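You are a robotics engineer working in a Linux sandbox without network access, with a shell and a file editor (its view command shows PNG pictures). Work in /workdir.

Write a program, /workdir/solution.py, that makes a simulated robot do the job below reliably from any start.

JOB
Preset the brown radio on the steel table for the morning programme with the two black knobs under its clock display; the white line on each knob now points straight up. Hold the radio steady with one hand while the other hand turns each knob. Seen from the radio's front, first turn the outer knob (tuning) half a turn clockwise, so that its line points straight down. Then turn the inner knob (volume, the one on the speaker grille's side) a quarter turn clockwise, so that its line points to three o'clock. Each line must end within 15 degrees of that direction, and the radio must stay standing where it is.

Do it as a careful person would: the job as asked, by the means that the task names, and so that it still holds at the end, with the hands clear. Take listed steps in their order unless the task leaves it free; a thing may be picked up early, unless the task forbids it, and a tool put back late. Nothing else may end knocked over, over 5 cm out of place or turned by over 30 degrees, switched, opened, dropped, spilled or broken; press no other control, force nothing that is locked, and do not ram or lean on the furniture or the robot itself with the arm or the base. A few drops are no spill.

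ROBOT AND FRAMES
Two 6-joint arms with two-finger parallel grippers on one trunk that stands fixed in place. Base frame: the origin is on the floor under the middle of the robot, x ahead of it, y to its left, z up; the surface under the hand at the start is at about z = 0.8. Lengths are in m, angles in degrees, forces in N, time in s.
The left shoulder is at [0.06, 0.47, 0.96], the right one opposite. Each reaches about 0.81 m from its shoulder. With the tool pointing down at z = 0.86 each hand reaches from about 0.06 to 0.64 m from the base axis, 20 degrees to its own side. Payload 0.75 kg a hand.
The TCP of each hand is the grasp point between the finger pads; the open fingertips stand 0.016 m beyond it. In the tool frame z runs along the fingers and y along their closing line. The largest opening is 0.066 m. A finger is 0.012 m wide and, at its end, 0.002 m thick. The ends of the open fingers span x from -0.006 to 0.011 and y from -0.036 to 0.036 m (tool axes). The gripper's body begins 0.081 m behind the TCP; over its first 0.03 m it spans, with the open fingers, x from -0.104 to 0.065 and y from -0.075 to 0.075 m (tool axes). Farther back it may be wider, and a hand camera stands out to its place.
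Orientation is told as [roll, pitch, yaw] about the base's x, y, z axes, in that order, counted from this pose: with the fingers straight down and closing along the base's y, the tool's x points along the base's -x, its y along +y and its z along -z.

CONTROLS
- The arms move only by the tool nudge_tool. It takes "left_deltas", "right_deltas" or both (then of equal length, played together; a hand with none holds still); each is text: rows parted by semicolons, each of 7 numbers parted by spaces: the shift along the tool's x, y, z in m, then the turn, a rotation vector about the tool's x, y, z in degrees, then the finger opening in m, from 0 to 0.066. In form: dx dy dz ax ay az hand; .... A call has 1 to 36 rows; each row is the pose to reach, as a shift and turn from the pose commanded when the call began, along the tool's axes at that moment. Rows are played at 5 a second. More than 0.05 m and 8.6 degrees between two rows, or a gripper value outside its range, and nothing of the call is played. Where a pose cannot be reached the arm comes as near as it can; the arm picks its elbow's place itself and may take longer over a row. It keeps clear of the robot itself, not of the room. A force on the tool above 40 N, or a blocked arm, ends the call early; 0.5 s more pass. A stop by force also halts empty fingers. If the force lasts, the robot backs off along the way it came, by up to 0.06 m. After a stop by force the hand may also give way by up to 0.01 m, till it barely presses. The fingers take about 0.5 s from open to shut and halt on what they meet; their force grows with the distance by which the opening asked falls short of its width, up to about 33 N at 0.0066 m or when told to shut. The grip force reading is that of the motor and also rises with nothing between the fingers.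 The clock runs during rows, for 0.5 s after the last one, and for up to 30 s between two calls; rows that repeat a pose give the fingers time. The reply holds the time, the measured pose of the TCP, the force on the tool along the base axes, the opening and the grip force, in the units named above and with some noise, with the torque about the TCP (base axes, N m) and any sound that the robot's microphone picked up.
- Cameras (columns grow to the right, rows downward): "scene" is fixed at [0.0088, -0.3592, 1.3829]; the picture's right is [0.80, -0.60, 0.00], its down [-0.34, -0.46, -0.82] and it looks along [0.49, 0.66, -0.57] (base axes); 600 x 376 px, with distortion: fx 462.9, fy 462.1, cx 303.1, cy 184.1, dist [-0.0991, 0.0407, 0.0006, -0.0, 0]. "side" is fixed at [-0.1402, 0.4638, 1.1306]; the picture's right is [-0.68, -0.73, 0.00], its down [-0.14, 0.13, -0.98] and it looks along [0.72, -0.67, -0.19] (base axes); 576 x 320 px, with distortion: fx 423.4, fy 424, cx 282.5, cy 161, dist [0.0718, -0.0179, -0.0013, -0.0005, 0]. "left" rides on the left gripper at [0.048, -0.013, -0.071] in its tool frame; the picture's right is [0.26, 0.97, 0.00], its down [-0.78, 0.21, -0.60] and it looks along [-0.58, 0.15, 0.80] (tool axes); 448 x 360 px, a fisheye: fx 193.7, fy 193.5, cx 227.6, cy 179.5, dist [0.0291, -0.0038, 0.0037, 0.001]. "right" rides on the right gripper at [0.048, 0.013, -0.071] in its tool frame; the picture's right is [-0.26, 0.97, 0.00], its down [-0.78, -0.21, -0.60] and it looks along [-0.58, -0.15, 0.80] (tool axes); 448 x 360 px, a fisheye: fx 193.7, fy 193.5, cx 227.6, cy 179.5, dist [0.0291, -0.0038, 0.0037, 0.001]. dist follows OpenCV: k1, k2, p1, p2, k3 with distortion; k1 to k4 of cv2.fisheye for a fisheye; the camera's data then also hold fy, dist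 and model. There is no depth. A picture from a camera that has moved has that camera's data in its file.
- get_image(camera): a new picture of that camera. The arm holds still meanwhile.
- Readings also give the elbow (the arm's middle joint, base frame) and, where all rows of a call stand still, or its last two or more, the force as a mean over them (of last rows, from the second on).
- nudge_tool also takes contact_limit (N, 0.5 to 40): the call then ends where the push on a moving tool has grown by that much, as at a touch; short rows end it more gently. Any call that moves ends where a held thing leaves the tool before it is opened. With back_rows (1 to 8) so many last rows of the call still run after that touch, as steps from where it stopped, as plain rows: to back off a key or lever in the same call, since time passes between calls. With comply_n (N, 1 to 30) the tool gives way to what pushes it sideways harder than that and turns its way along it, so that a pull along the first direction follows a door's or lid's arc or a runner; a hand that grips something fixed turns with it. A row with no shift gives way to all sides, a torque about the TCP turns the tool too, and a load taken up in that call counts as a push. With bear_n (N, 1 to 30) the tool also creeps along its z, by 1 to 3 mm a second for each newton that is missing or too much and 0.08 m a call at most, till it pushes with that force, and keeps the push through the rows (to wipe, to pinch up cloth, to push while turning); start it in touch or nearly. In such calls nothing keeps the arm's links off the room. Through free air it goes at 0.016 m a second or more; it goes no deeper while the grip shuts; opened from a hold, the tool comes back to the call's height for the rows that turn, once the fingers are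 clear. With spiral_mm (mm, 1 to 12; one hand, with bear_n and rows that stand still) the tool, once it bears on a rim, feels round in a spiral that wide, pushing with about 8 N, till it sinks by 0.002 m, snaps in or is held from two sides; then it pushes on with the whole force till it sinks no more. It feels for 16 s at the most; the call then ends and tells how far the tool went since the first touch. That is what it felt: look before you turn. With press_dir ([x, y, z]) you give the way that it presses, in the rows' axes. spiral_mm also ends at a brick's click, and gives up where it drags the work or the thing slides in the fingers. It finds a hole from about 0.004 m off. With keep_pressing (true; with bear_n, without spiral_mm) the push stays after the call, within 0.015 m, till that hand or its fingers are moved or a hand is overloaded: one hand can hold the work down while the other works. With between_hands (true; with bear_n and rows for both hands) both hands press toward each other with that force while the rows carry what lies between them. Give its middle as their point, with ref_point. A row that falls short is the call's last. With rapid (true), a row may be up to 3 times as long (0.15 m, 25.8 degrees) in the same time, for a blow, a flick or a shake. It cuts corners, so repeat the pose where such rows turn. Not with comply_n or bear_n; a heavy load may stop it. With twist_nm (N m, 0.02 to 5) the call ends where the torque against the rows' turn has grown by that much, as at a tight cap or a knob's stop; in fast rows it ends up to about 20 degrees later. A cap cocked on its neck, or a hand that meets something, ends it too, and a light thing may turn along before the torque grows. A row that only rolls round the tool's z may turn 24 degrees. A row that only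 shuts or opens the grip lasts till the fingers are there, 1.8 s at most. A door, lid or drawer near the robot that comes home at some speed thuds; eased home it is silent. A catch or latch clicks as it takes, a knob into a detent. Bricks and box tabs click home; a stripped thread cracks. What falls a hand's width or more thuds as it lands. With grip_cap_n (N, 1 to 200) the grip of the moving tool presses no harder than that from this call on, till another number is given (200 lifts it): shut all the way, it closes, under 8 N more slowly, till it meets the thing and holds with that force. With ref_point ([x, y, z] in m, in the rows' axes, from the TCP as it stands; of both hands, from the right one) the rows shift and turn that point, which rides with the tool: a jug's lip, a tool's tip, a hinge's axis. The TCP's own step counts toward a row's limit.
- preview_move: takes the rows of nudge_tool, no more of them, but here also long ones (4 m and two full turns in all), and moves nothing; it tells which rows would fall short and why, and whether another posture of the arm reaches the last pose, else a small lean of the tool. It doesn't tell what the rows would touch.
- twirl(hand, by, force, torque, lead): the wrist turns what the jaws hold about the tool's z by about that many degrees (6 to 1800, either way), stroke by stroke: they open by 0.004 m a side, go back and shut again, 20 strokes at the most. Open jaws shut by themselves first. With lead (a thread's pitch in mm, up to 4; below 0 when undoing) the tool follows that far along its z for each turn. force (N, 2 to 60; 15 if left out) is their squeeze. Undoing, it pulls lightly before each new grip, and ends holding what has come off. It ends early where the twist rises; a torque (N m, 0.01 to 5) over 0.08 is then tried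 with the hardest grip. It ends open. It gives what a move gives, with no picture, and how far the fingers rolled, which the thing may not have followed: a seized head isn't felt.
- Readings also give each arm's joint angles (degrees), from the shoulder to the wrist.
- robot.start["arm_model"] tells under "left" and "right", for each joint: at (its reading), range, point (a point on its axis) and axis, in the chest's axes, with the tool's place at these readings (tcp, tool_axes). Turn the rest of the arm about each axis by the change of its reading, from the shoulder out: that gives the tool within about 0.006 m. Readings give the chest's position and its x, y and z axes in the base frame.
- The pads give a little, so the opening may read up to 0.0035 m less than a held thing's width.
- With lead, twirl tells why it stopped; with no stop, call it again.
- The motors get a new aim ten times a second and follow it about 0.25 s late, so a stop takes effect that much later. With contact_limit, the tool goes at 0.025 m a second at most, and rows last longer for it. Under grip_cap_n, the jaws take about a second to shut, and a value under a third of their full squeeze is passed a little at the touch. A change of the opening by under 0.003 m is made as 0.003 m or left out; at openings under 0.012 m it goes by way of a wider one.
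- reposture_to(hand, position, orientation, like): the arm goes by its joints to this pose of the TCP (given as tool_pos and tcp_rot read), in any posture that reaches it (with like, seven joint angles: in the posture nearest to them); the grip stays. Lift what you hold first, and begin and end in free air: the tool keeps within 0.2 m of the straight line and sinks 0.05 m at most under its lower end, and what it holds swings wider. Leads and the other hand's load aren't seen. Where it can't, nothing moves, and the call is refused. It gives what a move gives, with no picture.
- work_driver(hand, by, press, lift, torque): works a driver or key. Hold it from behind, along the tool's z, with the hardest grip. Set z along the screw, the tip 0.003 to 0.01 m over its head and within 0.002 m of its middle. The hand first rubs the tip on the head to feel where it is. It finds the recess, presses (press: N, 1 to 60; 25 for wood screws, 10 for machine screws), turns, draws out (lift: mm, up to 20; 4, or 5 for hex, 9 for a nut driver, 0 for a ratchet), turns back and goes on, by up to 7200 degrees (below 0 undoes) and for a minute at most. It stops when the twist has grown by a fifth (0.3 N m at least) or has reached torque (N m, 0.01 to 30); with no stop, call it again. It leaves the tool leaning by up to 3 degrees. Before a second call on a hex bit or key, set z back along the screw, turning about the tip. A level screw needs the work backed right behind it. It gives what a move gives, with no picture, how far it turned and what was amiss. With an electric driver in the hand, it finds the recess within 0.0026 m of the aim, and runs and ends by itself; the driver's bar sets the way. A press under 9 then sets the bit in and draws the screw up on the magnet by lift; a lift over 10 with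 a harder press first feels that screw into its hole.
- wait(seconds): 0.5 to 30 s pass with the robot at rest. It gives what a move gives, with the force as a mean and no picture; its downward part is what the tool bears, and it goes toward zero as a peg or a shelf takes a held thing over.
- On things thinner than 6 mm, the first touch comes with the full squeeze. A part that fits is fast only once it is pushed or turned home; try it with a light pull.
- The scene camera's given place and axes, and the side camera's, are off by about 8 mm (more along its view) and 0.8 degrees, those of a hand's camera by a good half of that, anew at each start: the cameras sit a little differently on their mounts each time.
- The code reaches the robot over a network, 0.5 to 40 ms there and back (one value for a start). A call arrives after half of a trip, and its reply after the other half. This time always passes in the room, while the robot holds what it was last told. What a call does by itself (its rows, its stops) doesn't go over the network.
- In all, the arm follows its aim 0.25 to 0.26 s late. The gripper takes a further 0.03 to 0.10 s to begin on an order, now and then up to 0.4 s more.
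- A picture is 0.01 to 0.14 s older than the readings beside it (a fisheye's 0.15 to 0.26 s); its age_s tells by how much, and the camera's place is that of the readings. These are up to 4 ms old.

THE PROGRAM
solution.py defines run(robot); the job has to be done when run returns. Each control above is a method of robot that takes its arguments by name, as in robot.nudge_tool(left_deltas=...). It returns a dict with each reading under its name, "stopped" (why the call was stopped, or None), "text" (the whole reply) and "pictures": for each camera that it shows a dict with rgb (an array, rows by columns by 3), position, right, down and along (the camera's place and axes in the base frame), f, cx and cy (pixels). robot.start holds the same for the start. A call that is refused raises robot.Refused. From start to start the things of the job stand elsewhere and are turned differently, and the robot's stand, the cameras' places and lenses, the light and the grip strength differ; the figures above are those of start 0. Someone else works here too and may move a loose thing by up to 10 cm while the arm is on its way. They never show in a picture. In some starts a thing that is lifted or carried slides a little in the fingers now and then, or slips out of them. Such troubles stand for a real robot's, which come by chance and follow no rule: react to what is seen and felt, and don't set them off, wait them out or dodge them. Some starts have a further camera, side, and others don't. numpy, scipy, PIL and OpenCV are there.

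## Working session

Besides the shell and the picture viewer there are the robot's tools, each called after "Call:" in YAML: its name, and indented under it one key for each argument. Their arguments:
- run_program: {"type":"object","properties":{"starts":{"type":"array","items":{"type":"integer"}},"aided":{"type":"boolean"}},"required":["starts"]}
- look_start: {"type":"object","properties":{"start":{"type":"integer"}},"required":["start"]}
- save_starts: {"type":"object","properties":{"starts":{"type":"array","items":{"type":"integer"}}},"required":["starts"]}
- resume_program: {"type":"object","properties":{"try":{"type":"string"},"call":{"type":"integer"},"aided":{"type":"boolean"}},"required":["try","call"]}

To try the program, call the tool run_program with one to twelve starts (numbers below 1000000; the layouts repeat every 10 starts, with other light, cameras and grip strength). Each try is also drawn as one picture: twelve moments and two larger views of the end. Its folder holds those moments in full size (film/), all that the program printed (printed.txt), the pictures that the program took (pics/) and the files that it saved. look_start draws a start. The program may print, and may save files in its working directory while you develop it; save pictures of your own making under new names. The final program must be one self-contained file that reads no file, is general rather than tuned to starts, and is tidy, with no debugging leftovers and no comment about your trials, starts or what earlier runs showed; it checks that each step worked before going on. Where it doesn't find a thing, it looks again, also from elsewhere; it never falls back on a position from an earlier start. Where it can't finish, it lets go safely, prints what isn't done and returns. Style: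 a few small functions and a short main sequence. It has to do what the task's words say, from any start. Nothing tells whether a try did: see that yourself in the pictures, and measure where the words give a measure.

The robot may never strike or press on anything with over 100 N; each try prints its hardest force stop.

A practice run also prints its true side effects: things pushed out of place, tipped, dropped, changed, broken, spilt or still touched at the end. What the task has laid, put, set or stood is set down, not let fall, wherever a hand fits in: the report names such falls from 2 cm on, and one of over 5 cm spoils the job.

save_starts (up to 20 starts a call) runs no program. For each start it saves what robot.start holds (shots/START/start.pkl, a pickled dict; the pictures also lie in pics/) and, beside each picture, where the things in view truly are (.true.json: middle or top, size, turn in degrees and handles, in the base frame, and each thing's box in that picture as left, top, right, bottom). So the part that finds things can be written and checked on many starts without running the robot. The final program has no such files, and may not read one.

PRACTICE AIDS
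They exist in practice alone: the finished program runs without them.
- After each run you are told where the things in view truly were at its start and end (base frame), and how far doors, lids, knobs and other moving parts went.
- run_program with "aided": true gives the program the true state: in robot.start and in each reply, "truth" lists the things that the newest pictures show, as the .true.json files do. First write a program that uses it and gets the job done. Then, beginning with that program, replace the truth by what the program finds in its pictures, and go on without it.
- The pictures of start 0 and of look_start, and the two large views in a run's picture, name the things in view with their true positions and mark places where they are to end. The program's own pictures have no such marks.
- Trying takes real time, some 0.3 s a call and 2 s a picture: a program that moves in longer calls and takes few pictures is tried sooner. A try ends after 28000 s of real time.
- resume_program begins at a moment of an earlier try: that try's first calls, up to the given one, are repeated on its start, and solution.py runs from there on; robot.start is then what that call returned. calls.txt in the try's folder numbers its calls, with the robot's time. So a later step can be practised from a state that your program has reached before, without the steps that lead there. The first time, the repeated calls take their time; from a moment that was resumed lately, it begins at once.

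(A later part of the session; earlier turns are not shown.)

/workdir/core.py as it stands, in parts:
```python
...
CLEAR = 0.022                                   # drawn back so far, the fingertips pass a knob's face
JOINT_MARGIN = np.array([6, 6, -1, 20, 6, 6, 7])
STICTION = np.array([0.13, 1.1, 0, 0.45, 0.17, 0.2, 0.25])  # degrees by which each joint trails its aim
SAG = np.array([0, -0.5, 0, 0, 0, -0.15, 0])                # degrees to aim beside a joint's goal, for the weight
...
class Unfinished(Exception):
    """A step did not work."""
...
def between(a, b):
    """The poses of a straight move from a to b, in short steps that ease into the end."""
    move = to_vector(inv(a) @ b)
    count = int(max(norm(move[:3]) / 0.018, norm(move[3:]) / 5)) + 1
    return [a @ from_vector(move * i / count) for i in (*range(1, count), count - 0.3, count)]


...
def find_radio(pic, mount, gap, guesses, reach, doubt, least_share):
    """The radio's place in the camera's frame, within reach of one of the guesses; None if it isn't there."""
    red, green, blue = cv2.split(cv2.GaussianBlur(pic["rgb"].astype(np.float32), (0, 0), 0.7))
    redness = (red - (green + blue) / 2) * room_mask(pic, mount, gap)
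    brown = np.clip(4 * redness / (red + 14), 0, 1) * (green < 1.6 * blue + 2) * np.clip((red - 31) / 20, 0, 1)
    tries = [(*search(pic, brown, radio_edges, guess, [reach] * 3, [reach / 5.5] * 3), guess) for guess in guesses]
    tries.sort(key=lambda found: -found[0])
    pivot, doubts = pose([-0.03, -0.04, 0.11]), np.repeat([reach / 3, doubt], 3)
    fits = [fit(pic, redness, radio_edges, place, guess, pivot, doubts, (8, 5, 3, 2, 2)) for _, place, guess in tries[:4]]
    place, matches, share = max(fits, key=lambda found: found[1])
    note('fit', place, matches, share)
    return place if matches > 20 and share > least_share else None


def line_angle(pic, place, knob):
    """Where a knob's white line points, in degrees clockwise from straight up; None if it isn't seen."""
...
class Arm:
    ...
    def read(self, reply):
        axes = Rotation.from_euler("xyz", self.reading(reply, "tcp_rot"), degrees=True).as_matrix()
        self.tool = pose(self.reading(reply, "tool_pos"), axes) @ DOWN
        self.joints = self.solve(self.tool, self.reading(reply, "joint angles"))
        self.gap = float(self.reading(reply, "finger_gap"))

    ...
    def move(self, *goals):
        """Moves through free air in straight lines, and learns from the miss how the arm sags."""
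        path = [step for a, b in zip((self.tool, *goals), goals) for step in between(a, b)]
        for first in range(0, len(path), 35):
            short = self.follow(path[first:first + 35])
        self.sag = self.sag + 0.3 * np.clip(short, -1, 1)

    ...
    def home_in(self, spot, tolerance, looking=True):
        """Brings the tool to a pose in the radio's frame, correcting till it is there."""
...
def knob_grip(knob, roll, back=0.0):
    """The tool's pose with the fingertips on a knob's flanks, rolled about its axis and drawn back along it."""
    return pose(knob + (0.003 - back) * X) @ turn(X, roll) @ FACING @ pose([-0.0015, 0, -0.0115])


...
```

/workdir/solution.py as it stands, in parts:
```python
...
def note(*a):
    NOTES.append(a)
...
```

```bash
cd /workdir && sed -n 330,900p core.py
```

```text
    def solve(self, goal, joints):
        """The joint angles, near those given, that put the tool at the goal; NaN if there are none."""
        for _ in range(30):
            tool, jacobian = self.forward(joints)
            miss = np.r_[goal[:3, 3] - tool[:3, 3], to_vector(goal @ inv(tool))[3:]]
            if norm(miss[:3]) < 1e-5 and norm(miss[3:]) < 1e-3:
                return joints
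            step = np.linalg.pinv(jacobian) @ miss
            joints = joints + step / max(1, abs(step).max() / 15)
        return np.full(7, np.nan)

    def reaches(self, goal):
        """Whether the goal can be reached in the present posture, with room to spare in every joint."""
        joints = self.solve(goal, self.joints)
        low, high = np.transpose(self.model["range"])
        return bool(np.all((joints >= low + JOINT_MARGIN) & (joints <= high - JOINT_MARGIN)))

    def play(self, rows, **options):
        text = ";".join(" ".join(f"{value:.5f}" for value in (*row, self.opening)) for row in rows)
        reply = self.robot.nudge_tool(**{f"{self.name}_deltas": text}, **options)
        self.read(reply)
        if reply["stopped"]:
            self.aim = self.joints
            raise Unfinished(f"the {self.name} arm was stopped: {reply['stopped']}")

    def follow(self, path):
        """Moves the tool through the poses, aiming each joint ahead by as much as its friction holds it back.

        Gives the angles by which the joints fall short in the end.
        """
        origin, posture, rows = self.forward(self.aim)[0], self.joints, []
        slack = np.clip(self.aim - self.sag - posture, -STICTION, STICTION)
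        for goal in path:
            before, posture = posture, self.solve(goal, posture)
            if np.isnan(posture).any():
                raise Unfinished(f"the {self.name} arm cannot reach far enough")
            slack = np.clip(slack + 12 * (posture - before), -STICTION, STICTION)
            rows.append(to_vector(inv(origin) @ self.forward(posture + slack + self.sag)[0]))
        self.aim = posture + slack + self.sag
        self.play(rows + rows[-1:])
        note('move', self.name, path[-1], self.tool, posture, self.sag, self.joints)
        return posture - self.joints

    def move(self, *goals):
        """Moves through free air in straight lines, and learns from the miss how the arm sags."""
        path = [step for a, b in zip((self.tool, *goals), goals) for step in between(a, b)]
        for first in range(0, len(path), 35):
            short = self.follow(path[first:first + 35])
        self.sag = self.sag + 0.3 * np.clip(short, -1, 1)

    def set_fingers(self, opening, **options):
        self.opening = opening
        self.play(np.zeros((4, 6)), **options)

    def take_picture(self):
        self.pic = self.robot.get_image(camera=self.name)["pictures"][self.name]

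    def look(self, guesses, scope):
        """Looks for the radio near the guesses and notes its pose; tells whether it was found."""
        self.take_picture()
        camera = camera_pose(self.pic) @ inv(self.nominal_mount) @ self.mount
        self.radio_in_view = find_radio(self.pic, self.mount, self.gap, [inv(camera) @ g for g in guesses], *scope)
        note('look', self.name, self.pic, self.mount, self.gap, camera, guesses[0], *scope[:2], self.radio_in_view, self.tool)
        if self.radio_in_view is not None:
            self.radio = camera @ self.radio_in_view
        return self.radio_in_view is not None

    def track(self):
        """Renews the radio's pose from close by."""
        if not (self.look([self.radio], NEAR) or self.look([self.radio], NEARBY)):
            raise Unfinished(f"the {self.name} camera lost the radio")

    def home_in(self, spot, tolerance, looking=True):
        """Brings the tool to a pose in the radio's frame, correcting till it is there."""
        for leniency in np.linspace(1, 2, 6):
            self.move(self.radio @ spot)
            if looking:
                self.track()
            if norm((self.radio @ spot - self.tool)[:3, 3]) < tolerance * leniency:
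                return
        raise Unfinished(f"the {self.name} hand did not get to its place")


# ---------------------------------------------------------------- the job

SETTINGS = {"tuning": (TUNING, 180), "volume": (VOLUME, 90)}    # in this order; degrees clockwise
FACING = turn(Y, -53) @ DOWN    # fingers slanting down and forward, the camera looking level
BEFORE_KNOBS = pose((TUNING + VOLUME) / 2 + [-0.085, 0.003, 0.05]) @ FACING


def handle_grip(slant):
    """The tool's pose with the fingers across the handle, slanting along it by so many degrees."""
    across = turn(Z, -90) @ DOWN @ pose(-0.004 * Z)
    return pose(HANDLE + [-0.003, 0.04, 0]) @ turn(Y, -25) @ turn(X, -slant) @ across


def knob_grip(knob, roll, back=0.0):
    """The tool's pose with the fingertips on a knob's flanks, rolled about its axis and drawn back along it."""
    return pose(knob + (0.003 - back) * X) @ turn(X, roll) @ FACING @ pose([-0.0015, 0, -0.0115])


def calibrate(arm, side):
    """Finds the camera's place on the hand from views on different grounds, till two of them agree."""
    arm.opening, mounts = WIDE, [arm.mount]
    for pitch in (-85, -20, -65, 0):
        arm.move(pose([0.30, 0.19 * side, 1.12]) @ turn(Z, -20 * side) @ turn(Y, pitch) @ DOWN)
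        arm.take_picture()
        arm.mount = find_mount(arm.pic, arm.nominal_mount, arm.gap)
        note('mount', arm.name, arm.pic, arm.mount, mounts[0])
        if any(norm((arm.mount - other)[:3, 3]) < 0.0015 for other in mounts):
            return
        mounts.append(arm.mount)
    raise Unfinished(f"the {arm.name} camera does not see its fingers clearly")


def survey(arm):
    """Finds the radio anywhere on the table, from one viewpoint after another."""
    guesses = [pose([x, y, TABLE]) @ turn(Z, yaw)
               for x in np.arange(0.41, 0.7, 0.09) for y in np.arange(-0.15, 0.25, 0.09) for yaw in (-14, 0, 14)]
    for place, yaw in (([0.25, -0.10, 0.98], 0), ([0.24, -0.05, 1.02], 15), ([0.22, -0.17, 1.04], 0)):
        arm.move(pose(place) @ turn(Z, yaw) @ FACING)
        if arm.look(guesses, FAR) and arm.look([arm.radio], AROUND):
            return
    raise Unfinished("the radio was not found")


def sight_radio(arm, rough):
    """Finds the radio from in front of its handle, given the rough pose that the other arm has seen."""
    guesses = [pose([0, dy, dz]) @ rough for dy in (-0.02, 0.02) for dz in (-0.02, 0.02)]
    for offset in ([-0.14, 0.05, 0.05], [-0.17, 0.08, 0.03]):
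        arm.move(rough @ pose(offset) @ handle_grip(25))
        if arm.look(guesses, AROUND):
            return
    raise Unfinished(f"the {arm.name} camera does not see the radio")


def check_unmoved(arm):
    before = arm.radio
    if not arm.look([before], AROUND) or norm(apply(arm.radio - before, HANDLE)) > 0.012:
        raise Unfinished("the radio is no longer where it was seen")


def check_hold(arm):
    arm.read(arm.robot.wait(seconds=0.5))
    if not 0.006 < arm.gap < 0.016:
        raise Unfinished("the handle is not between the fingers")


def hold_radio(arm, watcher):
    """Takes the handle, coming from the front, while the other hand's camera watches that the radio stays put."""
    sight_radio(arm, watcher.radio)
    grip = next((grip for grip in map(handle_grip, (25, 35, 45)) if arm.reaches(arm.radio @ grip)), None)
    if grip is None:
        raise Unfinished("the handle is out of reach")
    arm.opening = HANDLE_OPENING
    for offset in ([-0.13, 0.04, 0.02], [-0.08, 0.03, 0.035], [-0.035, 0.015, 0.035]):
        check_unmoved(watcher)
        arm.home_in(pose(offset) @ grip, 0.005)
    for back in (0.03, 0):
        check_unmoved(watcher)
        arm.home_in(grip @ pose(-back * Z), 0.002, looking=False)
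    arm.set_fingers(0)
    note('held', arm.gap)
    check_hold(arm)
    check_unmoved(watcher)


def plan_stroke(arm, knob, rest):
    """The first and last roll of the next stroke: within the arm's reach, and leaning away from the other knob."""
    rolls = [roll for roll in range(-35, 56, 5) if arm.reaches(arm.radio @ knob_grip(knob, roll))]
    if len(rolls) < 3:
        raise Unfinished("a knob is out of reach")
    low, high = rolls[0], min(rolls[-1], max(40, rolls[0] + 20))
    half = rest / np.ceil(abs(rest) / min(high - low, 50)) / 2
    middle = np.clip(8 if knob is TUNING else -8, low + abs(half), high - abs(half))
    note('range', low, high, middle - half, middle + half)
    return middle - half, middle + half


def stroke(arm, knob, first, last):
    """Grips a knob at the first roll, turns it to the last one, lets go and draws back.

    The arm's error changes as it rolls, so the knob is sighted at both rolls and the difference is followed.
    """
    arm.home_in(knob_grip(knob, last, CLEAR), 0.005)
    knob_at_last = apply(arm.radio, knob)
    arm.home_in(knob_grip(knob, first, CLEAR), 0.003)
    drift = knob_at_last - apply(arm.radio, knob)
    arm.home_in(knob_grip(knob, first), 0.002)
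    arm.set_fingers(0, grip_cap_n=20)
    note('closed', arm.gap, drift)
    if not 0.02 < arm.gap < 0.03:
        raise Unfinished("the knob is not between the fingers")
    shares = np.linspace(0, 1, int(abs(last - first) / 3.5) + 2)[1:]
    axis, middle = arm.radio[:3, 0], apply(arm.radio, knob)
    arm.follow([pose(drift * share) @ turn(axis, (last - first) * share, middle) @ arm.tool for share in shares])
    arm.radio = pose(drift) @ arm.radio
    arm.set_fingers(KNOB_OPENING)
    arm.home_in(knob_grip(knob, last, CLEAR), 0.005)


def left_to_turn(arm, knob, target):
    """The degrees by which a knob's line falls short of its target; if it isn't seen, looks from farther back."""
    for back in (0.04, 0.06, 0.08, None):
        angle = line_angle(arm.pic, arm.radio_in_view, knob)
        note('angle', angle)
        if angle is not None:
            return target - angle
        if back:
            arm.home_in(knob_grip(knob, 10, back), 0.01)
    raise Unfinished("a knob's line cannot be seen")


def turn_knob(arm, holder, knob, target):
    """Turns a knob, stroke by stroke, till its line is seen to point the right way."""
    arm.opening = KNOB_OPENING
    arm.home_in(knob_grip(knob, 10, 0.04), 0.006)
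    for _ in range(20):
        rest = left_to_turn(arm, knob, target)
        if abs(rest) < 6:
            return
        check_hold(holder)
        stroke(arm, knob, *plan_stroke(arm, knob, rest))
    raise Unfinished("a knob does not follow the fingers")


def let_go(arm, opening):
    """Opens the fingers and draws the hand back."""
    try:
        arm.set_fingers(max(arm.opening, opening))
        arm.move(arm.tool @ pose(-0.09 * Z))
    except (Unfinished, arm.robot.Refused) as trouble:
        print(f"The {arm.name} hand may not be clear: {trouble}.")


def run(robot):
    left, right = Arm(robot, "left"), Arm(robot, "right")
    undone = list(SETTINGS)
    for _ in range(5):
        try:
            calibrate(left, 1)
            calibrate(right, -1)
            survey(right)
            hold_radio(left, right)
            right.home_in(BEFORE_KNOBS, 0.02)
            while undone:
                turn_knob(right, left, *SETTINGS[undone[0]])
                undone.pop(0)
            right.home_in(BEFORE_KNOBS, 0.02)
            undone = [name for name in SETTINGS if abs(left_to_turn(right, *SETTINGS[name])) > 10]
        except (Unfinished, robot.Refused) as trouble:
            print(f"Letting go: {trouble}.")
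        let_go(right, KNOB_OPENING)
        let_go(left, HANDLE_OPENING)
        if not undone:
            print("Both knobs are set.")
            return
    print(f"Not done: the {' knob and the '.join(undone)} knob.")
```

```bash
cd /workdir && cp core.py dev/core_v4.py && python - <<'EOF'
s = open('core.py').read()
def rep(a, b):
    global s
    assert s.count(a) == 1, (a, s.count(a))
    s = s.replace(a, b)
rep("matches > 20 and", "matches > 15 and")
rep('''    def move(self, *goals):
        """Moves through free air in straight lines, and learns from the miss how the arm sags."""
        path = [step for a, b in zip((self.tool, *goals), goals) for step in between(a, b)]
''', '''    def move(self, goal):
        """Moves through free air in a straight line, and learns from the miss how the arm sags."""
        path = between(self.tool, goal)
''')
rep('''    for back in (0.04, 0.06, 0.08, None):
        angle = line_angle(arm.pic, arm.radio_in_view, knob)
        note('angle', angle)
        if angle is not None:
            return target - angle
        if back:
            arm.home_in(knob_grip(knob, 10, back), 0.01)
    raise Unfinished("a knob's line cannot be seen")
''', '''    farther = [0.04, 0.06, 0.08]
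    while (angle := line_angle(arm.pic, arm.radio_in_view, knob)) is None:
        if not farther:
            raise Unfinished("a knob's line cannot be seen")
        arm.home_in(knob_grip(knob, 10, farther.pop(0)), 0.01)
    note('angle', angle)
    return target - angle
''')
rep('''JOINT_MARGIN = np.array([6, 6, -1, 20, 6, 6, 7])
''', '''JOINT_MARGIN = np.array([6, 6, -1, 20, 6, 6, 7])            # degrees to keep from each joint's limits
''')
open('core.py','w').write(s)
EOF
grep -v '^ *note(' core.py > solution.py; python -m py_compile solution.py && grep -n 'note(' solution.py; python --version; python -m pyflakes solution.py 2>&1 | head; wc -l solution.py; grep -n "arm.move\|self.move" solution.py; md5sum solution.py
```

```text
Python 3.13.15
python3.13: No module named pyflakes
578 solution.py
402:            self.move(self.radio @ spot)
432:        arm.move(pose([0.30, 0.19 * side, 1.12]) @ turn(Z, -20 * side) @ turn(Y, pitch) @ DOWN)
446:        arm.move(pose(place) @ turn(Z, yaw) @ FACING)
456:        arm.move(rough @ pose(offset) @ handle_grip(25))
551:        arm.move(arm.tool @ pose(-0.09 * Z))
121223345edab13d756b67602c82c8cd  solution.py
```

Call:
run_program:
  starts: [2000,2011,2022,2033,2044,2055,2066,2077,2088,2099]
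  aided: false

```text
start 2000: the program ran to its end; ended at 151 s after 127 calls; force stops 0; side effects: none; picture: runs/013_start2000/film.png
truly, at the start (base frame, m): kitchen radio middle [0.455, 0.066, 0.896], turned -92.0 degrees; kitchen radio tuning knob middle [0.4, -0.032, 0.856], turned to 0.0 degrees (shut 0.0, open 270.0); kitchen radio volume knob middle [0.402, 0.015, 0.856], turned to 0.0 degrees (shut 0.0, open 270.0); dehydrator dial middle [0.505, -0.27, 1.038], turned to -0.0 degrees (shut 0.0, open 100.0); fresh persimmon slice middle [0.335, 0.0, 0.806], turned 90.0 degrees; fresh persimmon slice middle [0.335, -0.15, 0.806], turned 90.0 degrees; fresh persimmon slice middle [0.335, -0.075, 0.806], turned 90.0 degrees; fresh persimmon slice middle [0.335, -0.225, 0.806], turned 90.0 degrees; dried jujube middle [0.375, 0.25, 0.809], turned -140.0 degrees; dehydrator door middle [0.524, -0.132, 0.9], turned to 0.0 degrees (shut 0.0, open 100.0); dried jujube middle [0.379, 0.297, 0.808], turned -155.0 degrees; dried jujube middle [0.375, 0.35, 0.809], turned 180.0 degrees; tea brewer start key middle [0.525, 0.252, 0.827], slid to -0.0 (shut 0.0, open 0.003); kitchen tongs middle [0.3, 0.415, 0.815], turned 94.0 degrees; brewing jug lid middle [0.645, 0.28, 1.005], turned 90.0 degrees; earthen brewing jug middle [0.645, 0.256, 0.924], turned -90.0 degrees
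truly, at the end (base frame, m): kitchen radio middle [0.458, 0.066, 0.896], turned -93.0 degrees; kitchen radio tuning knob middle [0.402, -0.03, 0.856], turned to 180.0 degrees (shut 0.0, open 270.0); kitchen radio volume knob middle [0.404, 0.017, 0.856], turned to 89.9 degrees (shut 0.0, open 270.0); fresh persimmon slice middle [0.335, 0.0, 0.806], turned 90.0 degrees; fresh persimmon slice middle [0.335, -0.075, 0.806], turned 90.0 degrees; fresh persimmon slice middle [0.335, -0.15, 0.806], turned 90.0 degrees; brewing jug lid middle [0.645, 0.28, 1.005], turned 90.0 degrees; tea brewer start key middle [0.525, 0.252, 0.827], slid to -0.0 (shut 0.0, open 0.003); dried jujube middle [0.375, 0.25, 0.809], turned -140.0 degrees; fresh persimmon slice middle [0.335, -0.225, 0.806], turned 90.0 degrees; earthen brewing jug middle [0.645, 0.256, 0.924], turned -90.0 degrees; dried jujube middle [0.379, 0.297, 0.808], turned -155.0 degrees; dehydrator door middle [0.524, -0.132, 0.9], turned to 0.0 degrees (shut 0.0, open 100.0); dried jujube middle [0.375, 0.35, 0.809], turned 180.0 degrees; herbal tea brewer middle [0.639, 0.28, 0.831], turned -90.0 degrees; kitchen tongs middle [0.3, 0.415, 0.815], turned 94.0 degrees
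truly, parts that move: kitchen radio tuning knob turns from 0 (shut) to 270 (open) degrees: 0 at the start, 0 to 180 on the way, 180 at the end; kitchen radio volume knob turns from 0 (shut) to 270 (open) degrees: 0 at the start, 0 to 89.9 on the way, 89.9 at the end; dehydrator dial turns from 0 (shut) to 100 (open) degrees: -0 at the start, -0 to -0 on the way, -0 at the end; dehydrator door turns from 0 (shut) to 100 (open) degrees: 0 at the start, 0 to 0 on the way, 0 at the end; tea brewer start key slides from 0 (shut) to 3 (open) mm: -0 at the start, -0 to -0 on the way, -0 at the end
Both knobs are set.

start 2011: the program ran to its end; ended at 147 s after 125 calls; force stops 0; side effects: none; picture: runs/013_start2011/film.png
truly, at the start (base frame, m): kitchen radio middle [0.477, 0.042, 0.896], turned -89.0 degrees; kitchen radio tuning knob middle [0.428, -0.058, 0.856], turned to 0.0 degrees (shut 0.0, open 270.0); kitchen radio volume knob middle [0.427, -0.011, 0.856], turned to 0.0 degrees (shut 0.0, open 270.0); fresh persimmon slice middle [0.385, 0.0, 0.806], turned 90.0 degrees; dried jujube middle [0.425, 0.25, 0.809], turned -140.0 degrees; fresh persimmon slice middle [0.385, -0.075, 0.806], turned 90.0 degrees; dried jujube middle [0.429, 0.297, 0.808], turned -155.0 degrees; fresh persimmon slice middle [0.385, -0.15, 0.806], turned 90.0 degrees; dried jujube middle [0.425, 0.35, 0.809], turned 180.0 degrees; fresh persimmon slice middle [0.385, -0.225, 0.806], turned 90.0 degrees; tea brewer start key middle [0.575, 0.252, 0.827], slid to -0.0 (shut 0.0, open 0.003); dehydrator dial middle [0.555, -0.27, 1.038], turned to -0.0 degrees (shut 0.0, open 100.0); dehydrator door middle [0.574, -0.132, 0.9], turned to 0.0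 degrees (shut 0.0, open 100.0); kitchen tongs middle [0.35, 0.415, 0.815], turned 94.0 degrees; brewing jug lid middle [0.695, 0.28, 1.005], turned 90.0 degrees; earthen brewing jug middle [0.695, 0.256, 0.924], turned -90.0 degrees
truly, at the end (base frame, m): kitchen radio middle [0.479, 0.042, 0.896], turned -89.0 degrees; kitchen radio tuning knob middle [0.429, -0.057, 0.856], turned to 180.0 degrees (shut 0.0, open 270.0); kitchen radio volume knob middle [0.428, -0.01, 0.856], turned to 90.2 degrees (shut 0.0, open 270.0); fresh persimmon slice middle [0.385, 0.0, 0.806], turned 90.0 degrees; fresh persimmon slice middle [0.385, -0.075, 0.806], turned 90.0 degrees; fresh persimmon slice middle [0.385, -0.15, 0.806], turned 90.0 degrees; fresh persimmon slice middle [0.385, -0.225, 0.806], turned 90.0 degrees; dried jujube middle [0.425, 0.25, 0.809], turned -140.0 degrees; brewing jug lid middle [0.695, 0.28, 1.005], turned 90.0 degrees; dried jujube middle [0.429, 0.297, 0.808], turned -155.0 degrees; dehydrator door middle [0.574, -0.132, 0.9], turned to 0.0 degrees (shut 0.0, open 100.0); earthen brewing jug middle [0.695, 0.256, 0.924], turned -90.0 degrees; dried jujube middle [0.425, 0.35, 0.809], turned 180.0 degrees; dehydrator dial middle [0.555, -0.27, 1.038], turned to -0.0 degrees (shut 0.0, open 100.0); herbal tea brewer middle [0.689, 0.28, 0.831], turned -90.0 degrees; kitchen tongs middle [0.35, 0.415, 0.815], turned 94.0 degrees
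truly, parts that move: kitchen radio tuning knob turns from 0 (shut) to 270 (open) degrees: 0 at the start, 0 to 180 on the way, 180 at the end; kitchen radio volume knob turns from 0 (shut) to 270 (open) degrees: 0 at the start, 0 to 91.1 on the way, 90.2 at the end; tea brewer start key slides from 0 (shut) to 3 (open) mm: -0 at the start, -0 to -0 on the way, -0 at the end; dehydrator dial turns from 0 (shut) to 100 (open) degrees: -0 at the start, -0 to -0 on the way, -0 at the end; dehydrator door turns from 0 (shut) to 100 (open) degrees: 0 at the start, 0 to 0 on the way, 0 at the end
Both knobs are set.

start 2022: the program ran to its end; ended at 150 s after 126 calls; force stops 0; side effects: none; picture: runs/013_start2022/film.png
truly, at the start (base frame, m): kitchen radio middle [0.532, -0.023, 0.896], turned -94.0 degrees; kitchen radio tuning knob middle [0.473, -0.118, 0.856], turned to 0.0 degrees (shut 0.0, open 270.0); kitchen radio volume knob middle [0.477, -0.071, 0.856], turned to 0.0 degrees (shut 0.0, open 270.0); fresh persimmon slice middle [0.435, -0.2, 0.806], turned 90.0 degrees; fresh persimmon slice middle [0.435, -0.125, 0.806], turned 90.0 degrees; fresh persimmon slice middle [0.435, -0.275, 0.806], turned 90.0 degrees; fresh persimmon slice middle [0.435, -0.05, 0.806], turned 90.0 degrees; dehydrator door middle [0.624, -0.182, 0.9], turned to 0.0 degrees (shut 0.0, open 100.0); dehydrator dial middle [0.605, -0.32, 1.038], turned to -0.0 degrees (shut 0.0, open 100.0); dried jujube middle [0.475, 0.2, 0.809], turned -140.0 degrees; dried jujube middle [0.479, 0.247, 0.808], turned -155.0 degrees; dried jujube middle [0.475, 0.3, 0.809], turned 180.0 degrees; kitchen tongs middle [0.4, 0.365, 0.815], turned 94.0 degrees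; radish end middle [0.465, -0.5, 0.81], turned 90.0 degrees; tea brewer start key middle [0.625, 0.202, 0.827], slid to -0.0 (shut 0.0, open 0.003); brewing jug lid middle [0.745, 0.23, 1.005], turned 90.0 degrees
truly, at the end (base frame, m): kitchen radio middle [0.534, -0.022, 0.896], turned -95.0 degrees; kitchen radio tuning knob middle [0.474, -0.116, 0.856], turned to 180.0 degrees (shut 0.0, open 270.0); kitchen radio volume knob middle [0.478, -0.07, 0.856], turned to 90.4 degrees (shut 0.0, open 270.0); fresh persimmon slice middle [0.435, -0.05, 0.806], turned 90.0 degrees; fresh persimmon slice middle [0.435, -0.125, 0.806], turned 90.0 degrees; fresh persimmon slice middle [0.435, -0.2, 0.806], turned 90.0 degrees; fresh persimmon slice middle [0.435, -0.275, 0.806], turned 90.0 degrees; dried jujube middle [0.475, 0.2, 0.809], turned -140.0 degrees; tea brewer start key middle [0.625, 0.202, 0.827], slid to -0.0 (shut 0.0, open 0.003); brewing jug lid middle [0.745, 0.23, 1.005], turned 90.0 degrees; dehydrator door middle [0.624, -0.182, 0.9], turned to 0.0 degrees (shut 0.0, open 100.0); dried jujube middle [0.479, 0.247, 0.808], turned -155.0 degrees; earthen brewing jug middle [0.745, 0.206, 0.924], turned -90.0 degrees; dried jujube middle [0.475, 0.3, 0.809], turned 180.0 degrees; herbal tea brewer middle [0.739, 0.23, 0.831], turned -90.0 degrees; dehydrator dial middle [0.605, -0.32, 1.038], turned to -0.0 degrees (shut 0.0, open 100.0)
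truly, parts that move: kitchen radio tuning knob turns from 0 (shut) to 270 (open) degrees: 0 at the start, 0 to 180.2 on the way, 180 at the end; kitchen radio volume knob turns from 0 (shut) to 270 (open) degrees: 0 at the start, 0 to 90.7 on the way, 90.4 at the end; dehydrator door turns from 0 (shut) to 100 (open) degrees: 0 at the start, 0 to 0 on the way, 0 at the end; dehydrator dial turns from 0 (shut) to 100 (open) degrees: -0 at the start, -0 to -0 on the way, -0 at the end; tea brewer start key slides from 0 (shut) to 3 (open) mm: -0 at the start, -0 to -0 on the way, -0 at the end
Both knobs are set.

start 2033: the program ran to its end; ended at 145 s after 113 calls; force stops 0; side effects: none; picture: runs/013_start2033/film.png
truly, at the start (base frame, m): kitchen radio middle [0.569, 0.035, 0.896], turned -91.0 degrees; kitchen radio tuning knob middle [0.515, -0.063, 0.856], turned to 0.0 degrees (shut 0.0, open 270.0); kitchen radio volume knob middle [0.516, -0.016, 0.856], turned to 0.0 degrees (shut 0.0, open 270.0); fresh persimmon slice middle [0.435, -0.1, 0.806], turned 90.0 degrees; fresh persimmon slice middle [0.435, -0.175, 0.806], turned 90.0 degrees; fresh persimmon slice middle [0.435, -0.025, 0.806], turned 90.0 degrees; fresh persimmon slice middle [0.435, 0.05, 0.806], turned 90.0 degrees; dehydrator dial middle [0.605, -0.22, 1.038], turned to -0.0 degrees (shut 0.0, open 100.0); dehydrator door middle [0.624, -0.082, 0.9], turned to 0.0 degrees (shut 0.0, open 100.0); dried jujube middle [0.475, 0.3, 0.809], turned -140.0 degrees; radish end middle [0.465, -0.4, 0.81], turned 90.0 degrees; tea brewer start key middle [0.625, 0.302, 0.827], slid to -0.0 (shut 0.0, open 0.003); kitchen tongs middle [0.4, 0.465, 0.815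], turned 94.0 degrees; radish end middle [0.465, -0.47, 0.81], turned 130.0 degrees
truly, at the end (base frame, m): kitchen radio middle [0.57, 0.035, 0.896], turned -91.0 degrees; kitchen radio tuning knob middle [0.516, -0.063, 0.856], turned to 180.0 degrees (shut 0.0, open 270.0); kitchen radio volume knob middle [0.517, -0.016, 0.856], turned to 90.1 degrees (shut 0.0, open 270.0); fresh persimmon slice middle [0.435, -0.025, 0.806], turned 90.0 degrees; fresh persimmon slice middle [0.435, -0.1, 0.806], turned 90.0 degrees; fresh persimmon slice middle [0.435, 0.05, 0.806], turned 90.0 degrees; fresh persimmon slice middle [0.435, -0.175, 0.806], turned 90.0 degrees; dehydrator door middle [0.624, -0.082, 0.9], turned to 0.0 degrees (shut 0.0, open 100.0); brewing jug lid middle [0.745, 0.33, 1.005], turned 90.0 degrees; tea brewer start key middle [0.625, 0.302, 0.827], slid to -0.0 (shut 0.0, open 0.003); dried jujube middle [0.475, 0.3, 0.809], turned -140.0 degrees; dehydrator dial middle [0.605, -0.22, 1.038], turned to -0.0 degrees (shut 0.0, open 100.0); earthen brewing jug middle [0.745, 0.306, 0.924], turned -90.0 degrees; dried jujube middle [0.479, 0.347, 0.808], turned -155.0 degrees; herbal tea brewer middle [0.738, 0.33, 0.831], turned -90.0 degrees; radish end middle [0.465, -0.4, 0.81], turned 90.0 degrees
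truly, parts that move: kitchen radio tuning knob turns from 0 (shut) to 270 (open) degrees: 0 at the start, 0 to 180 on the way, 180 at the end; kitchen radio volume knob turns from 0 (shut) to 270 (open) degrees: 0 at the start, 0 to 90.1 on the way, 90.1 at the end; dehydrator dial turns from 0 (shut) to 100 (open) degrees: -0 at the start, -0 to -0 on the way, -0 at the end; dehydrator door turns from 0 (shut) to 100 (open) degrees: 0 at the start, 0 to 0 on the way, 0 at the end; tea brewer start key slides from 0 (shut) to 3 (open) mm: -0 at the start, -0 to -0 on the way, -0 at the end
Both knobs are set.

start 2044: the program ran to its end; ended at 179 s after 167 calls; force stops 0; side effects: none; picture: runs/013_start2044/film.png
truly, at the start (base frame, m): kitchen radio middle [0.539, 0.094, 0.896], turned -97.0 degrees; kitchen radio tuning knob middle [0.476, 0.002, 0.856], turned to 0.0 degrees (shut 0.0, open 270.0); kitchen radio volume knob middle [0.482, 0.048, 0.856], turned to 0.0 degrees (shut 0.0, open 270.0); fresh persimmon slice middle [0.435, -0.1, 0.806], turned 90.0 degrees; fresh persimmon slice middle [0.435, -0.175, 0.806], turned 90.0 degrees; fresh persimmon slice middle [0.435, -0.025, 0.806], turned 90.0 degrees; dried jujube middle [0.475, 0.3, 0.809], turned -140.0 degrees; fresh persimmon slice middle [0.435, 0.05, 0.806], turned 90.0 degrees; dehydrator dial middle [0.605, -0.22, 1.038], turned to -0.0 degrees (shut 0.0, open 100.0); dried jujube middle [0.479, 0.347, 0.808], turned -155.0 degrees; dehydrator door middle [0.624, -0.082, 0.9], turned to 0.0 degrees (shut 0.0, open 100.0); dried jujube middle [0.475, 0.4, 0.809], turned -180.0 degrees; kitchen tongs middle [0.4, 0.465, 0.815], turned 94.0 degrees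; tea brewer start key middle [0.625, 0.302, 0.827], slid to -0.0 (shut 0.0, open 0.003); radish end middle [0.465, -0.4, 0.81], turned 90.0 degrees; brewing jug lid middle [0.745, 0.33, 1.005], turned 90.0 degrees
truly, at the end (base frame, m): kitchen radio middle [0.539, 0.091, 0.896], turned -98.0 degrees; kitchen radio tuning knob middle [0.475, 0.0, 0.856], turned to 180.0 degrees (shut 0.0, open 270.0); kitchen radio volume knob middle [0.481, 0.046, 0.856], turned to 90.2 degrees (shut 0.0, open 270.0); fresh persimmon slice middle [0.435, 0.05, 0.806], turned 90.0 degrees; fresh persimmon slice middle [0.435, -0.025, 0.806], turned 90.0 degrees; fresh persimmon slice middle [0.435, -0.1, 0.806], turned 90.0 degrees; dried jujube middle [0.475, 0.3, 0.809], turned -140.0 degrees; brewing jug lid middle [0.745, 0.33, 1.005], turned 90.0 degrees; tea brewer start key middle [0.625, 0.302, 0.827], slid to -0.0 (shut 0.0, open 0.003); fresh persimmon slice middle [0.435, -0.175, 0.806], turned 90.0 degrees; earthen brewing jug middle [0.745, 0.306, 0.924], turned -90.0 degrees; dried jujube middle [0.479, 0.347, 0.808], turned -155.0 degrees; dehydrator door middle [0.624, -0.082, 0.9], turned to 0.0 degrees (shut 0.0, open 100.0); dried jujube middle [0.475, 0.4, 0.809], turned -180.0 degrees; herbal tea brewer middle [0.738, 0.33, 0.831], turned -90.0 degrees; kitchen tongs middle [0.4, 0.465, 0.815], turned 94.0 degrees
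truly, parts that move: kitchen radio tuning knob turns from 0 (shut) to 270 (open) degrees: 0 at the start, 0 to 180.7 on the way, 180 at the end; kitchen radio volume knob turns from 0 (shut) to 270 (open) degrees: 0 at the start, 0 to 91.1 on the way, 90.2 at the end; dehydrator dial turns from 0 (shut) to 100 (open) degrees: -0 at the start, -0 to -0 on the way, -0 at the end; dehydrator door turns from 0 (shut) to 100 (open) degrees: 0 at the start, 0 to 0 on the way, 0 at the end; tea brewer start key slides from 0 (shut) to 3 (open) mm: -0 at the start, -0 to -0 on the way, -0 at the end
Both knobs are set.

start 2055: the program ran to its end; ended at 149 s after 125 calls; force stops 0; side effects: none; picture: runs/013_start2055/film.png
truly, at the start (base frame, m): kitchen radio middle [0.505, 0.077, 0.896], turned -93.0 degrees; kitchen radio tuning knob middle [0.449, -0.02, 0.856], turned to 0.0 degrees (shut 0.0, open 270.0); kitchen radio volume knob middle [0.451, 0.027, 0.856], turned to 0.0 degrees (shut 0.0, open 270.0); fresh persimmon slice middle [0.385, -0.075, 0.806], turned 90.0 degrees; fresh persimmon slice middle [0.385, -0.15, 0.806], turned 90.0 degrees; fresh persimmon slice middle [0.385, 0.0, 0.806], turned 90.0 degrees; dried jujube middle [0.425, 0.25, 0.809], turned -140.0 degrees; dried jujube middle [0.429, 0.297, 0.808], turned -155.0 degrees; fresh persimmon slice middle [0.385, -0.225, 0.806], turned 90.0 degrees; dehydrator dial middle [0.555, -0.27, 1.038], turned to -0.0 degrees (shut 0.0, open 100.0); dried jujube middle [0.425, 0.35, 0.809], turned -180.0 degrees; dehydrator door middle [0.574, -0.132, 0.9], turned to 0.0 degrees (shut 0.0, open 100.0); kitchen tongs middle [0.35, 0.415, 0.815], turned 94.0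 degrees; tea brewer start key middle [0.575, 0.252, 0.827], slid to -0.0 (shut 0.0, open 0.003); brewing jug lid middle [0.695, 0.28, 1.005], turned 90.0 degrees; earthen brewing jug middle [0.695, 0.256, 0.924], turned -90.0 degrees
truly, at the end (base frame, m): kitchen radio middle [0.509, 0.077, 0.896], turned -95.0 degrees; kitchen radio tuning knob middle [0.45, -0.017, 0.856], turned to 180.0 degrees (shut 0.0, open 270.0); kitchen radio volume knob middle [0.454, 0.03, 0.856], turned to 90.1 degrees (shut 0.0, open 270.0); fresh persimmon slice middle [0.385, 0.0, 0.806], turned 90.0 degrees; fresh persimmon slice middle [0.385, -0.075, 0.806], turned 90.0 degrees; fresh persimmon slice middle [0.385, -0.15, 0.806], turned 90.0 degrees; brewing jug lid middle [0.695, 0.28, 1.005], turned 90.0 degrees; dried jujube middle [0.425, 0.25, 0.809], turned -140.0 degrees; earthen brewing jug middle [0.695, 0.256, 0.924], turned -90.0 degrees; dried jujube middle [0.429, 0.297, 0.808], turned -155.0 degrees; fresh persimmon slice middle [0.385, -0.225, 0.806], turned 90.0 degrees; dried jujube middle [0.425, 0.35, 0.809], turned -180.0 degrees; dehydrator door middle [0.574, -0.132, 0.9], turned to 0.0 degrees (shut 0.0, open 100.0); herbal tea brewer middle [0.688, 0.28, 0.831], turned -90.0 degrees; kitchen tongs middle [0.35, 0.415, 0.815], turned 94.0 degrees; dehydrator dial middle [0.555, -0.27, 1.038], turned to -0.0 degrees (shut 0.0, open 100.0)
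truly, parts that move: kitchen radio tuning knob turns from 0 (shut) to 270 (open) degrees: 0 at the start, 0 to 180.2 on the way, 180 at the end; kitchen radio volume knob turns from 0 (shut) to 270 (open) degrees: 0 at the start, 0 to 90.2 on the way, 90.1 at the end; dehydrator dial turns from 0 (shut) to 100 (open) degrees: -0 at the start, -0 to -0 on the way, -0 at the end; dehydrator door turns from 0 (shut) to 100 (open) degrees: 0 at the start, 0 to 0 on the way, 0 at the end; tea brewer start key slides from 0 (shut) to 3 (open) mm: -0 at the start, -0 to -0 on the way, -0 at the end
Both knobs are set.

start 2066: the program ran to its end; ended at 148 s after 115 calls; force stops 0; side effects: none; picture: runs/013_start2066/film.png
truly, at the start (base frame, m): kitchen radio middle [0.486, 0.019, 0.896], turned -91.0 degrees; kitchen radio tuning knob middle [0.432, -0.079, 0.856], turned to 0.0 degrees (shut 0.0, open 270.0); kitchen radio volume knob middle [0.433, -0.032, 0.856], turned to 0.0 degrees (shut 0.0, open 270.0); fresh persimmon slice middle [0.385, -0.2, 0.806], turned 90.0 degrees; fresh persimmon slice middle [0.385, -0.125, 0.806], turned 90.0 degrees; dried jujube middle [0.425, 0.2, 0.809], turned -140.0 degrees; fresh persimmon slice middle [0.385, -0.275, 0.806], turned 90.0 degrees; dehydrator dial middle [0.555, -0.32, 1.038], turned to -0.0 degrees (shut 0.0, open 100.0); fresh persimmon slice middle [0.385, -0.05, 0.806], turned 90.0 degrees; dried jujube middle [0.429, 0.247, 0.808], turned -155.0 degrees; dehydrator door middle [0.574, -0.182, 0.9], turned to 0.0 degrees (shut 0.0, open 100.0); dried jujube middle [0.425, 0.3, 0.809], turned -180.0 degrees; kitchen tongs middle [0.35, 0.365, 0.815], turned 94.0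 degrees; tea brewer start key middle [0.575, 0.202, 0.827], slid to -0.0 (shut 0.0, open 0.003); brewing jug lid middle [0.695, 0.23, 1.005], turned 90.0 degrees; earthen brewing jug middle [0.695, 0.206, 0.924], turned -90.0 degrees
truly, at the end (base frame, m): kitchen radio middle [0.487, 0.019, 0.896], turned -92.0 degrees; kitchen radio tuning knob middle [0.432, -0.078, 0.856], turned to 180.0 degrees (shut 0.0, open 270.0); kitchen radio volume knob middle [0.434, -0.031, 0.856], turned to 90.1 degrees (shut 0.0, open 270.0); fresh persimmon slice middle [0.385, -0.05, 0.806], turned 90.0 degrees; fresh persimmon slice middle [0.385, -0.125, 0.806], turned 90.0 degrees; fresh persimmon slice middle [0.385, -0.2, 0.806], turned 90.0 degrees; dried jujube middle [0.425, 0.2, 0.809], turned -140.0 degrees; brewing jug lid middle [0.695, 0.23, 1.005], turned 90.0 degrees; dried jujube middle [0.429, 0.247, 0.808], turned -155.0 degrees; fresh persimmon slice middle [0.385, -0.275, 0.806], turned 90.0 degrees; earthen brewing jug middle [0.695, 0.206, 0.924], turned -90.0 degrees; dried jujube middle [0.425, 0.3, 0.809], turned -180.0 degrees; dehydrator door middle [0.574, -0.182, 0.9], turned to 0.0 degrees (shut 0.0, open 100.0); herbal tea brewer middle [0.688, 0.23, 0.831], turned -90.0 degrees; kitchen tongs middle [0.35, 0.365, 0.815], turned 94.0 degrees; dehydrator dial middle [0.555, -0.32, 1.038], turned to -0.0 degrees (shut 0.0, open 100.0)
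truly, parts that move: kitchen radio tuning knob turns from 0 (shut) to 270 (open) degrees: 0 at the start, 0 to 180 on the way, 180 at the end; kitchen radio volume knob turns from 0 (shut) to 270 (open) degrees: 0 at the start, 0 to 91.2 on the way, 90.1 at the end; dehydrator dial turns from 0 (shut) to 100 (open) degrees: -0 at the start, -0 to -0 on the way, -0 at the end; dehydrator door turns from 0 (shut) to 100 (open) degrees: 0 at the start, 0 to 0 on the way, 0 at the end; tea brewer start key slides from 0 (shut) to 3 (open) mm: -0 at the start, -0 to -0 on the way, -0 at the end
Both knobs are set.

start 2077: the program ran to its end; ended at 151 s after 123 calls; force stops 0; side effects: none; picture: runs/013_start2077/film.png
truly, at the start (base frame, m): kitchen radio middle [0.54, 0.11, 0.896], turned -86.0 degrees; kitchen radio tuning knob middle [0.496, 0.008, 0.856], turned to 0.0 degrees (shut 0.0, open 270.0); kitchen radio volume knob middle [0.492, 0.054, 0.856], turned to 0.0 degrees (shut 0.0, open 270.0); fresh persimmon slice middle [0.435, -0.1, 0.806], turned 90.0 degrees; fresh persimmon slice middle [0.435, -0.025, 0.806], turned 90.0 degrees; fresh persimmon slice middle [0.435, -0.175, 0.806], turned 90.0 degrees; fresh persimmon slice middle [0.435, 0.05, 0.806], turned 90.0 degrees; dehydrator door middle [0.624, -0.082, 0.9], turned to 0.0 degrees (shut 0.0, open 100.0); dried jujube middle [0.475, 0.3, 0.809], turned -140.0 degrees; dehydrator dial middle [0.605, -0.22, 1.038], turned to -0.0 degrees (shut 0.0, open 100.0); dried jujube middle [0.479, 0.347, 0.808], turned -155.0 degrees; dried jujube middle [0.475, 0.4, 0.809], turned 180.0 degrees; kitchen tongs middle [0.4, 0.465, 0.815], turned 94.0 degrees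; tea brewer start key middle [0.625, 0.302, 0.827], slid to -0.0 (shut 0.0, open 0.003); radish end middle [0.465, -0.4, 0.81], turned 90.0 degrees; brewing jug lid middle [0.745, 0.33, 1.005], turned 90.0 degrees
truly, at the end (base frame, m): kitchen radio middle [0.541, 0.11, 0.896], turned -87.0 degrees; kitchen radio tuning knob middle [0.496, 0.009, 0.856], turned to 180.0 degrees (shut 0.0, open 270.0); kitchen radio volume knob middle [0.493, 0.055, 0.856], turned to 89.9 degrees (shut 0.0, open 270.0); fresh persimmon slice middle [0.435, 0.05, 0.806], turned 90.0 degrees; fresh persimmon slice middle [0.435, -0.025, 0.806], turned 90.0 degrees; fresh persimmon slice middle [0.435, -0.1, 0.806], turned 90.0 degrees; fresh persimmon slice middle [0.435, -0.175, 0.806], turned 90.0 degrees; dried jujube middle [0.475, 0.3, 0.809], turned -140.0 degrees; brewing jug lid middle [0.745, 0.33, 1.005], turned 90.0 degrees; tea brewer start key middle [0.625, 0.302, 0.827], slid to -0.0 (shut 0.0, open 0.003); dried jujube middle [0.479, 0.347, 0.808], turned -155.0 degrees; earthen brewing jug middle [0.745, 0.306, 0.924], turned -90.0 degrees; dehydrator door middle [0.624, -0.082, 0.9], turned to 0.0 degrees (shut 0.0, open 100.0); dried jujube middle [0.475, 0.4, 0.809], turned 180.0 degrees; herbal tea brewer middle [0.739, 0.33, 0.831], turned -90.0 degrees; dehydrator dial middle [0.605, -0.22, 1.038], turned to -0.0 degrees (shut 0.0, open 100.0)
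truly, parts that move: kitchen radio tuning knob turns from 0 (shut) to 270 (open) degrees: 0 at the start, 0 to 180.9 on the way, 180 at the end; kitchen radio volume knob turns from 0 (shut) to 270 (open) degrees: 0 at the start, 0 to 89.9 on the way, 89.9 at the end; dehydrator door turns from 0 (shut) to 100 (open) degrees: 0 at the start, 0 to 0 on the way, 0 at the end; dehydrator dial turns from 0 (shut) to 100 (open) degrees: -0 at the start, -0 to -0 on the way, -0 at the end; tea brewer start key slides from 0 (shut) to 3 (open) mm: -0 at the start, -0 to -0 on the way, -0 at the end
Both knobs are set.

start 2088: the program ran to its end; ended at 141 s after 111 calls; force stops 0; side effects: none; picture: runs/013_start2088/film.png
truly, at the start (base frame, m): kitchen radio middle [0.506, 0.111, 0.896], turned -89.0 degrees; kitchen radio tuning knob middle [0.457, 0.012, 0.856], turned to 0.0 degrees (shut 0.0, open 270.0); kitchen radio volume knob middle [0.456, 0.058, 0.856], turned to 0.0 degrees (shut 0.0, open 270.0); fresh persimmon slice middle [0.385, -0.15, 0.806], turned 90.0 degrees; fresh persimmon slice middle [0.385, -0.075, 0.806], turned 90.0 degrees; fresh persimmon slice middle [0.385, -0.225, 0.806], turned 90.0 degrees; fresh persimmon slice middle [0.385, 0.0, 0.806], turned 90.0 degrees; dehydrator door middle [0.574, -0.132, 0.9], turned to 0.0 degrees (shut 0.0, open 100.0); dried jujube middle [0.425, 0.25, 0.809], turned -140.0 degrees; dehydrator dial middle [0.555, -0.27, 1.038], turned to -0.0 degrees (shut 0.0, open 100.0); dried jujube middle [0.429, 0.297, 0.808], turned -155.0 degrees; dried jujube middle [0.425, 0.35, 0.809], turned -180.0 degrees; kitchen tongs middle [0.35, 0.415, 0.815], turned 94.0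 degrees; tea brewer start key middle [0.575, 0.252, 0.827], slid to -0.0 (shut 0.0, open 0.003); radish end middle [0.415, -0.45, 0.81], turned 90.0 degrees; brewing jug lid middle [0.695, 0.28, 1.005], turned 90.0 degrees
truly, at the end (base frame, m): kitchen radio middle [0.506, 0.11, 0.896], turned -89.0 degrees; kitchen radio tuning knob middle [0.456, 0.01, 0.856], turned to 180.0 degrees (shut 0.0, open 270.0); kitchen radio volume knob middle [0.455, 0.057, 0.856], turned to 90.3 degrees (shut 0.0, open 270.0); fresh persimmon slice middle [0.385, 0.0, 0.806], turned 90.0 degrees; fresh persimmon slice middle [0.385, -0.075, 0.806], turned 90.0 degrees; brewing jug lid middle [0.695, 0.28, 1.005], turned 90.0 degrees; fresh persimmon slice middle [0.385, -0.15, 0.806], turned 90.0 degrees; tea brewer start key middle [0.575, 0.252, 0.827], slid to -0.0 (shut 0.0, open 0.003); dried jujube middle [0.425, 0.25, 0.809], turned -140.0 degrees; earthen brewing jug middle [0.695, 0.256, 0.924], turned -90.0 degrees; dried jujube middle [0.429, 0.297, 0.808], turned -155.0 degrees; dried jujube middle [0.425, 0.35, 0.809], turned -180.0 degrees; fresh persimmon slice middle [0.385, -0.225, 0.806], turned 90.0 degrees; herbal tea brewer middle [0.688, 0.28, 0.831], turned -90.0 degrees; dehydrator door middle [0.574, -0.132, 0.9], turned to 0.0 degrees (shut 0.0, open 100.0); kitchen tongs middle [0.35, 0.415, 0.815], turned 94.0 degrees
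truly, parts that move: kitchen radio tuning knob turns from 0 (shut) to 270 (open) degrees: 0 at the start, 0 to 180 on the way, 180 at the end; kitchen radio volume knob turns from 0 (shut) to 270 (open) degrees: 0 at the start, 0 to 90.6 on the way, 90.3 at the end; dehydrator door turns from 0 (shut) to 100 (open) degrees: 0 at the start, 0 to 0 on the way, 0 at the end; dehydrator dial turns from 0 (shut) to 100 (open) degrees: -0 at the start, -0 to -0 on the way, -0 at the end; tea brewer start key slides from 0 (shut) to 3 (open) mm: -0 at the start, -0 to -0 on the way, -0 at the end
Both knobs are set.

start 2099: the program ran to its end; ended at 150 s after 123 calls; force stops 0; side effects: none; picture: runs/013_start2099/film.png
truly, at the start (base frame, m): kitchen radio middle [0.494, 0.13, 0.896], turned -85.0 degrees; kitchen radio tuning knob middle [0.451, 0.027, 0.856], turned to 0.0 degrees (shut 0.0, open 270.0); kitchen radio volume knob middle [0.447, 0.074, 0.856], turned to 0.0 degrees (shut 0.0, open 270.0); fresh persimmon slice middle [0.385, -0.1, 0.806], turned 90.0 degrees; fresh persimmon slice middle [0.385, -0.025, 0.806], turned 90.0 degrees; fresh persimmon slice middle [0.385, -0.175, 0.806], turned 90.0 degrees; fresh persimmon slice middle [0.385, 0.05, 0.806], turned 90.0 degrees; dehydrator door middle [0.574, -0.082, 0.9], turned to 0.0 degrees (shut 0.0, open 100.0); dehydrator dial middle [0.555, -0.22, 1.038], turned to -0.0 degrees (shut 0.0, open 100.0); dried jujube middle [0.425, 0.3, 0.809], turned -140.0 degrees; dried jujube middle [0.429, 0.347, 0.808], turned -155.0 degrees; radish end middle [0.415, -0.4, 0.81], turned 90.0 degrees; dried jujube middle [0.425, 0.4, 0.809], turned 180.0 degrees; tea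 brewer start key middle [0.575, 0.302, 0.827], slid to -0.0 (shut 0.0, open 0.003); kitchen tongs middle [0.35, 0.465, 0.815], turned 94.0 degrees; brewing jug lid middle [0.695, 0.33, 1.005], turned 90.0 degrees
truly, at the end (base frame, m): kitchen radio middle [0.496, 0.129, 0.896], turned -87.0 degrees; kitchen radio tuning knob middle [0.45, 0.028, 0.856], turned to 180.0 degrees (shut 0.0, open 270.0); kitchen radio volume knob middle [0.448, 0.075, 0.856], turned to 90.3 degrees (shut 0.0, open 270.0); fresh persimmon slice middle [0.385, 0.05, 0.806], turned 90.0 degrees; fresh persimmon slice middle [0.385, -0.025, 0.806], turned 90.0 degrees; fresh persimmon slice middle [0.385, -0.1, 0.806], turned 90.0 degrees; dried jujube middle [0.425, 0.3, 0.809], turned -140.0 degrees; brewing jug lid middle [0.695, 0.33, 1.005], turned 90.0 degrees; fresh persimmon slice middle [0.385, -0.175, 0.806], turned 90.0 degrees; tea brewer start key middle [0.575, 0.302, 0.827], slid to -0.0 (shut 0.0, open 0.003); dried jujube middle [0.429, 0.347, 0.808], turned -155.0 degrees; earthen brewing jug middle [0.695, 0.306, 0.924], turned -90.0 degrees; dehydrator door middle [0.574, -0.082, 0.9], turned to 0.0 degrees (shut 0.0, open 100.0); dried jujube middle [0.425, 0.4, 0.809], turned 180.0 degrees; herbal tea brewer middle [0.689, 0.33, 0.831], turned -90.0 degrees; kitchen tongs middle [0.35, 0.465, 0.815], turned 94.0 degrees
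truly, parts that move: kitchen radio tuning knob turns from 0 (shut) to 270 (open) degrees: 0 at the start, 0 to 180 on the way, 180 at the end; kitchen radio volume knob turns from 0 (shut) to 270 (open) degrees: 0 at the start, 0 to 90.9 on the way, 90.3 at the end; dehydrator door turns from 0 (shut) to 100 (open) degrees: 0 at the start, 0 to 0 on the way, 0 at the end; dehydrator dial turns from 0 (shut) to 100 (open) degrees: -0 at the start, -0 to -0 on the way, -0 at the end; tea brewer start key slides from 0 (shut) to 3 (open) mm: -0 at the start, -0 to -0 on the way, -0 at the end
Both knobs are set.
```

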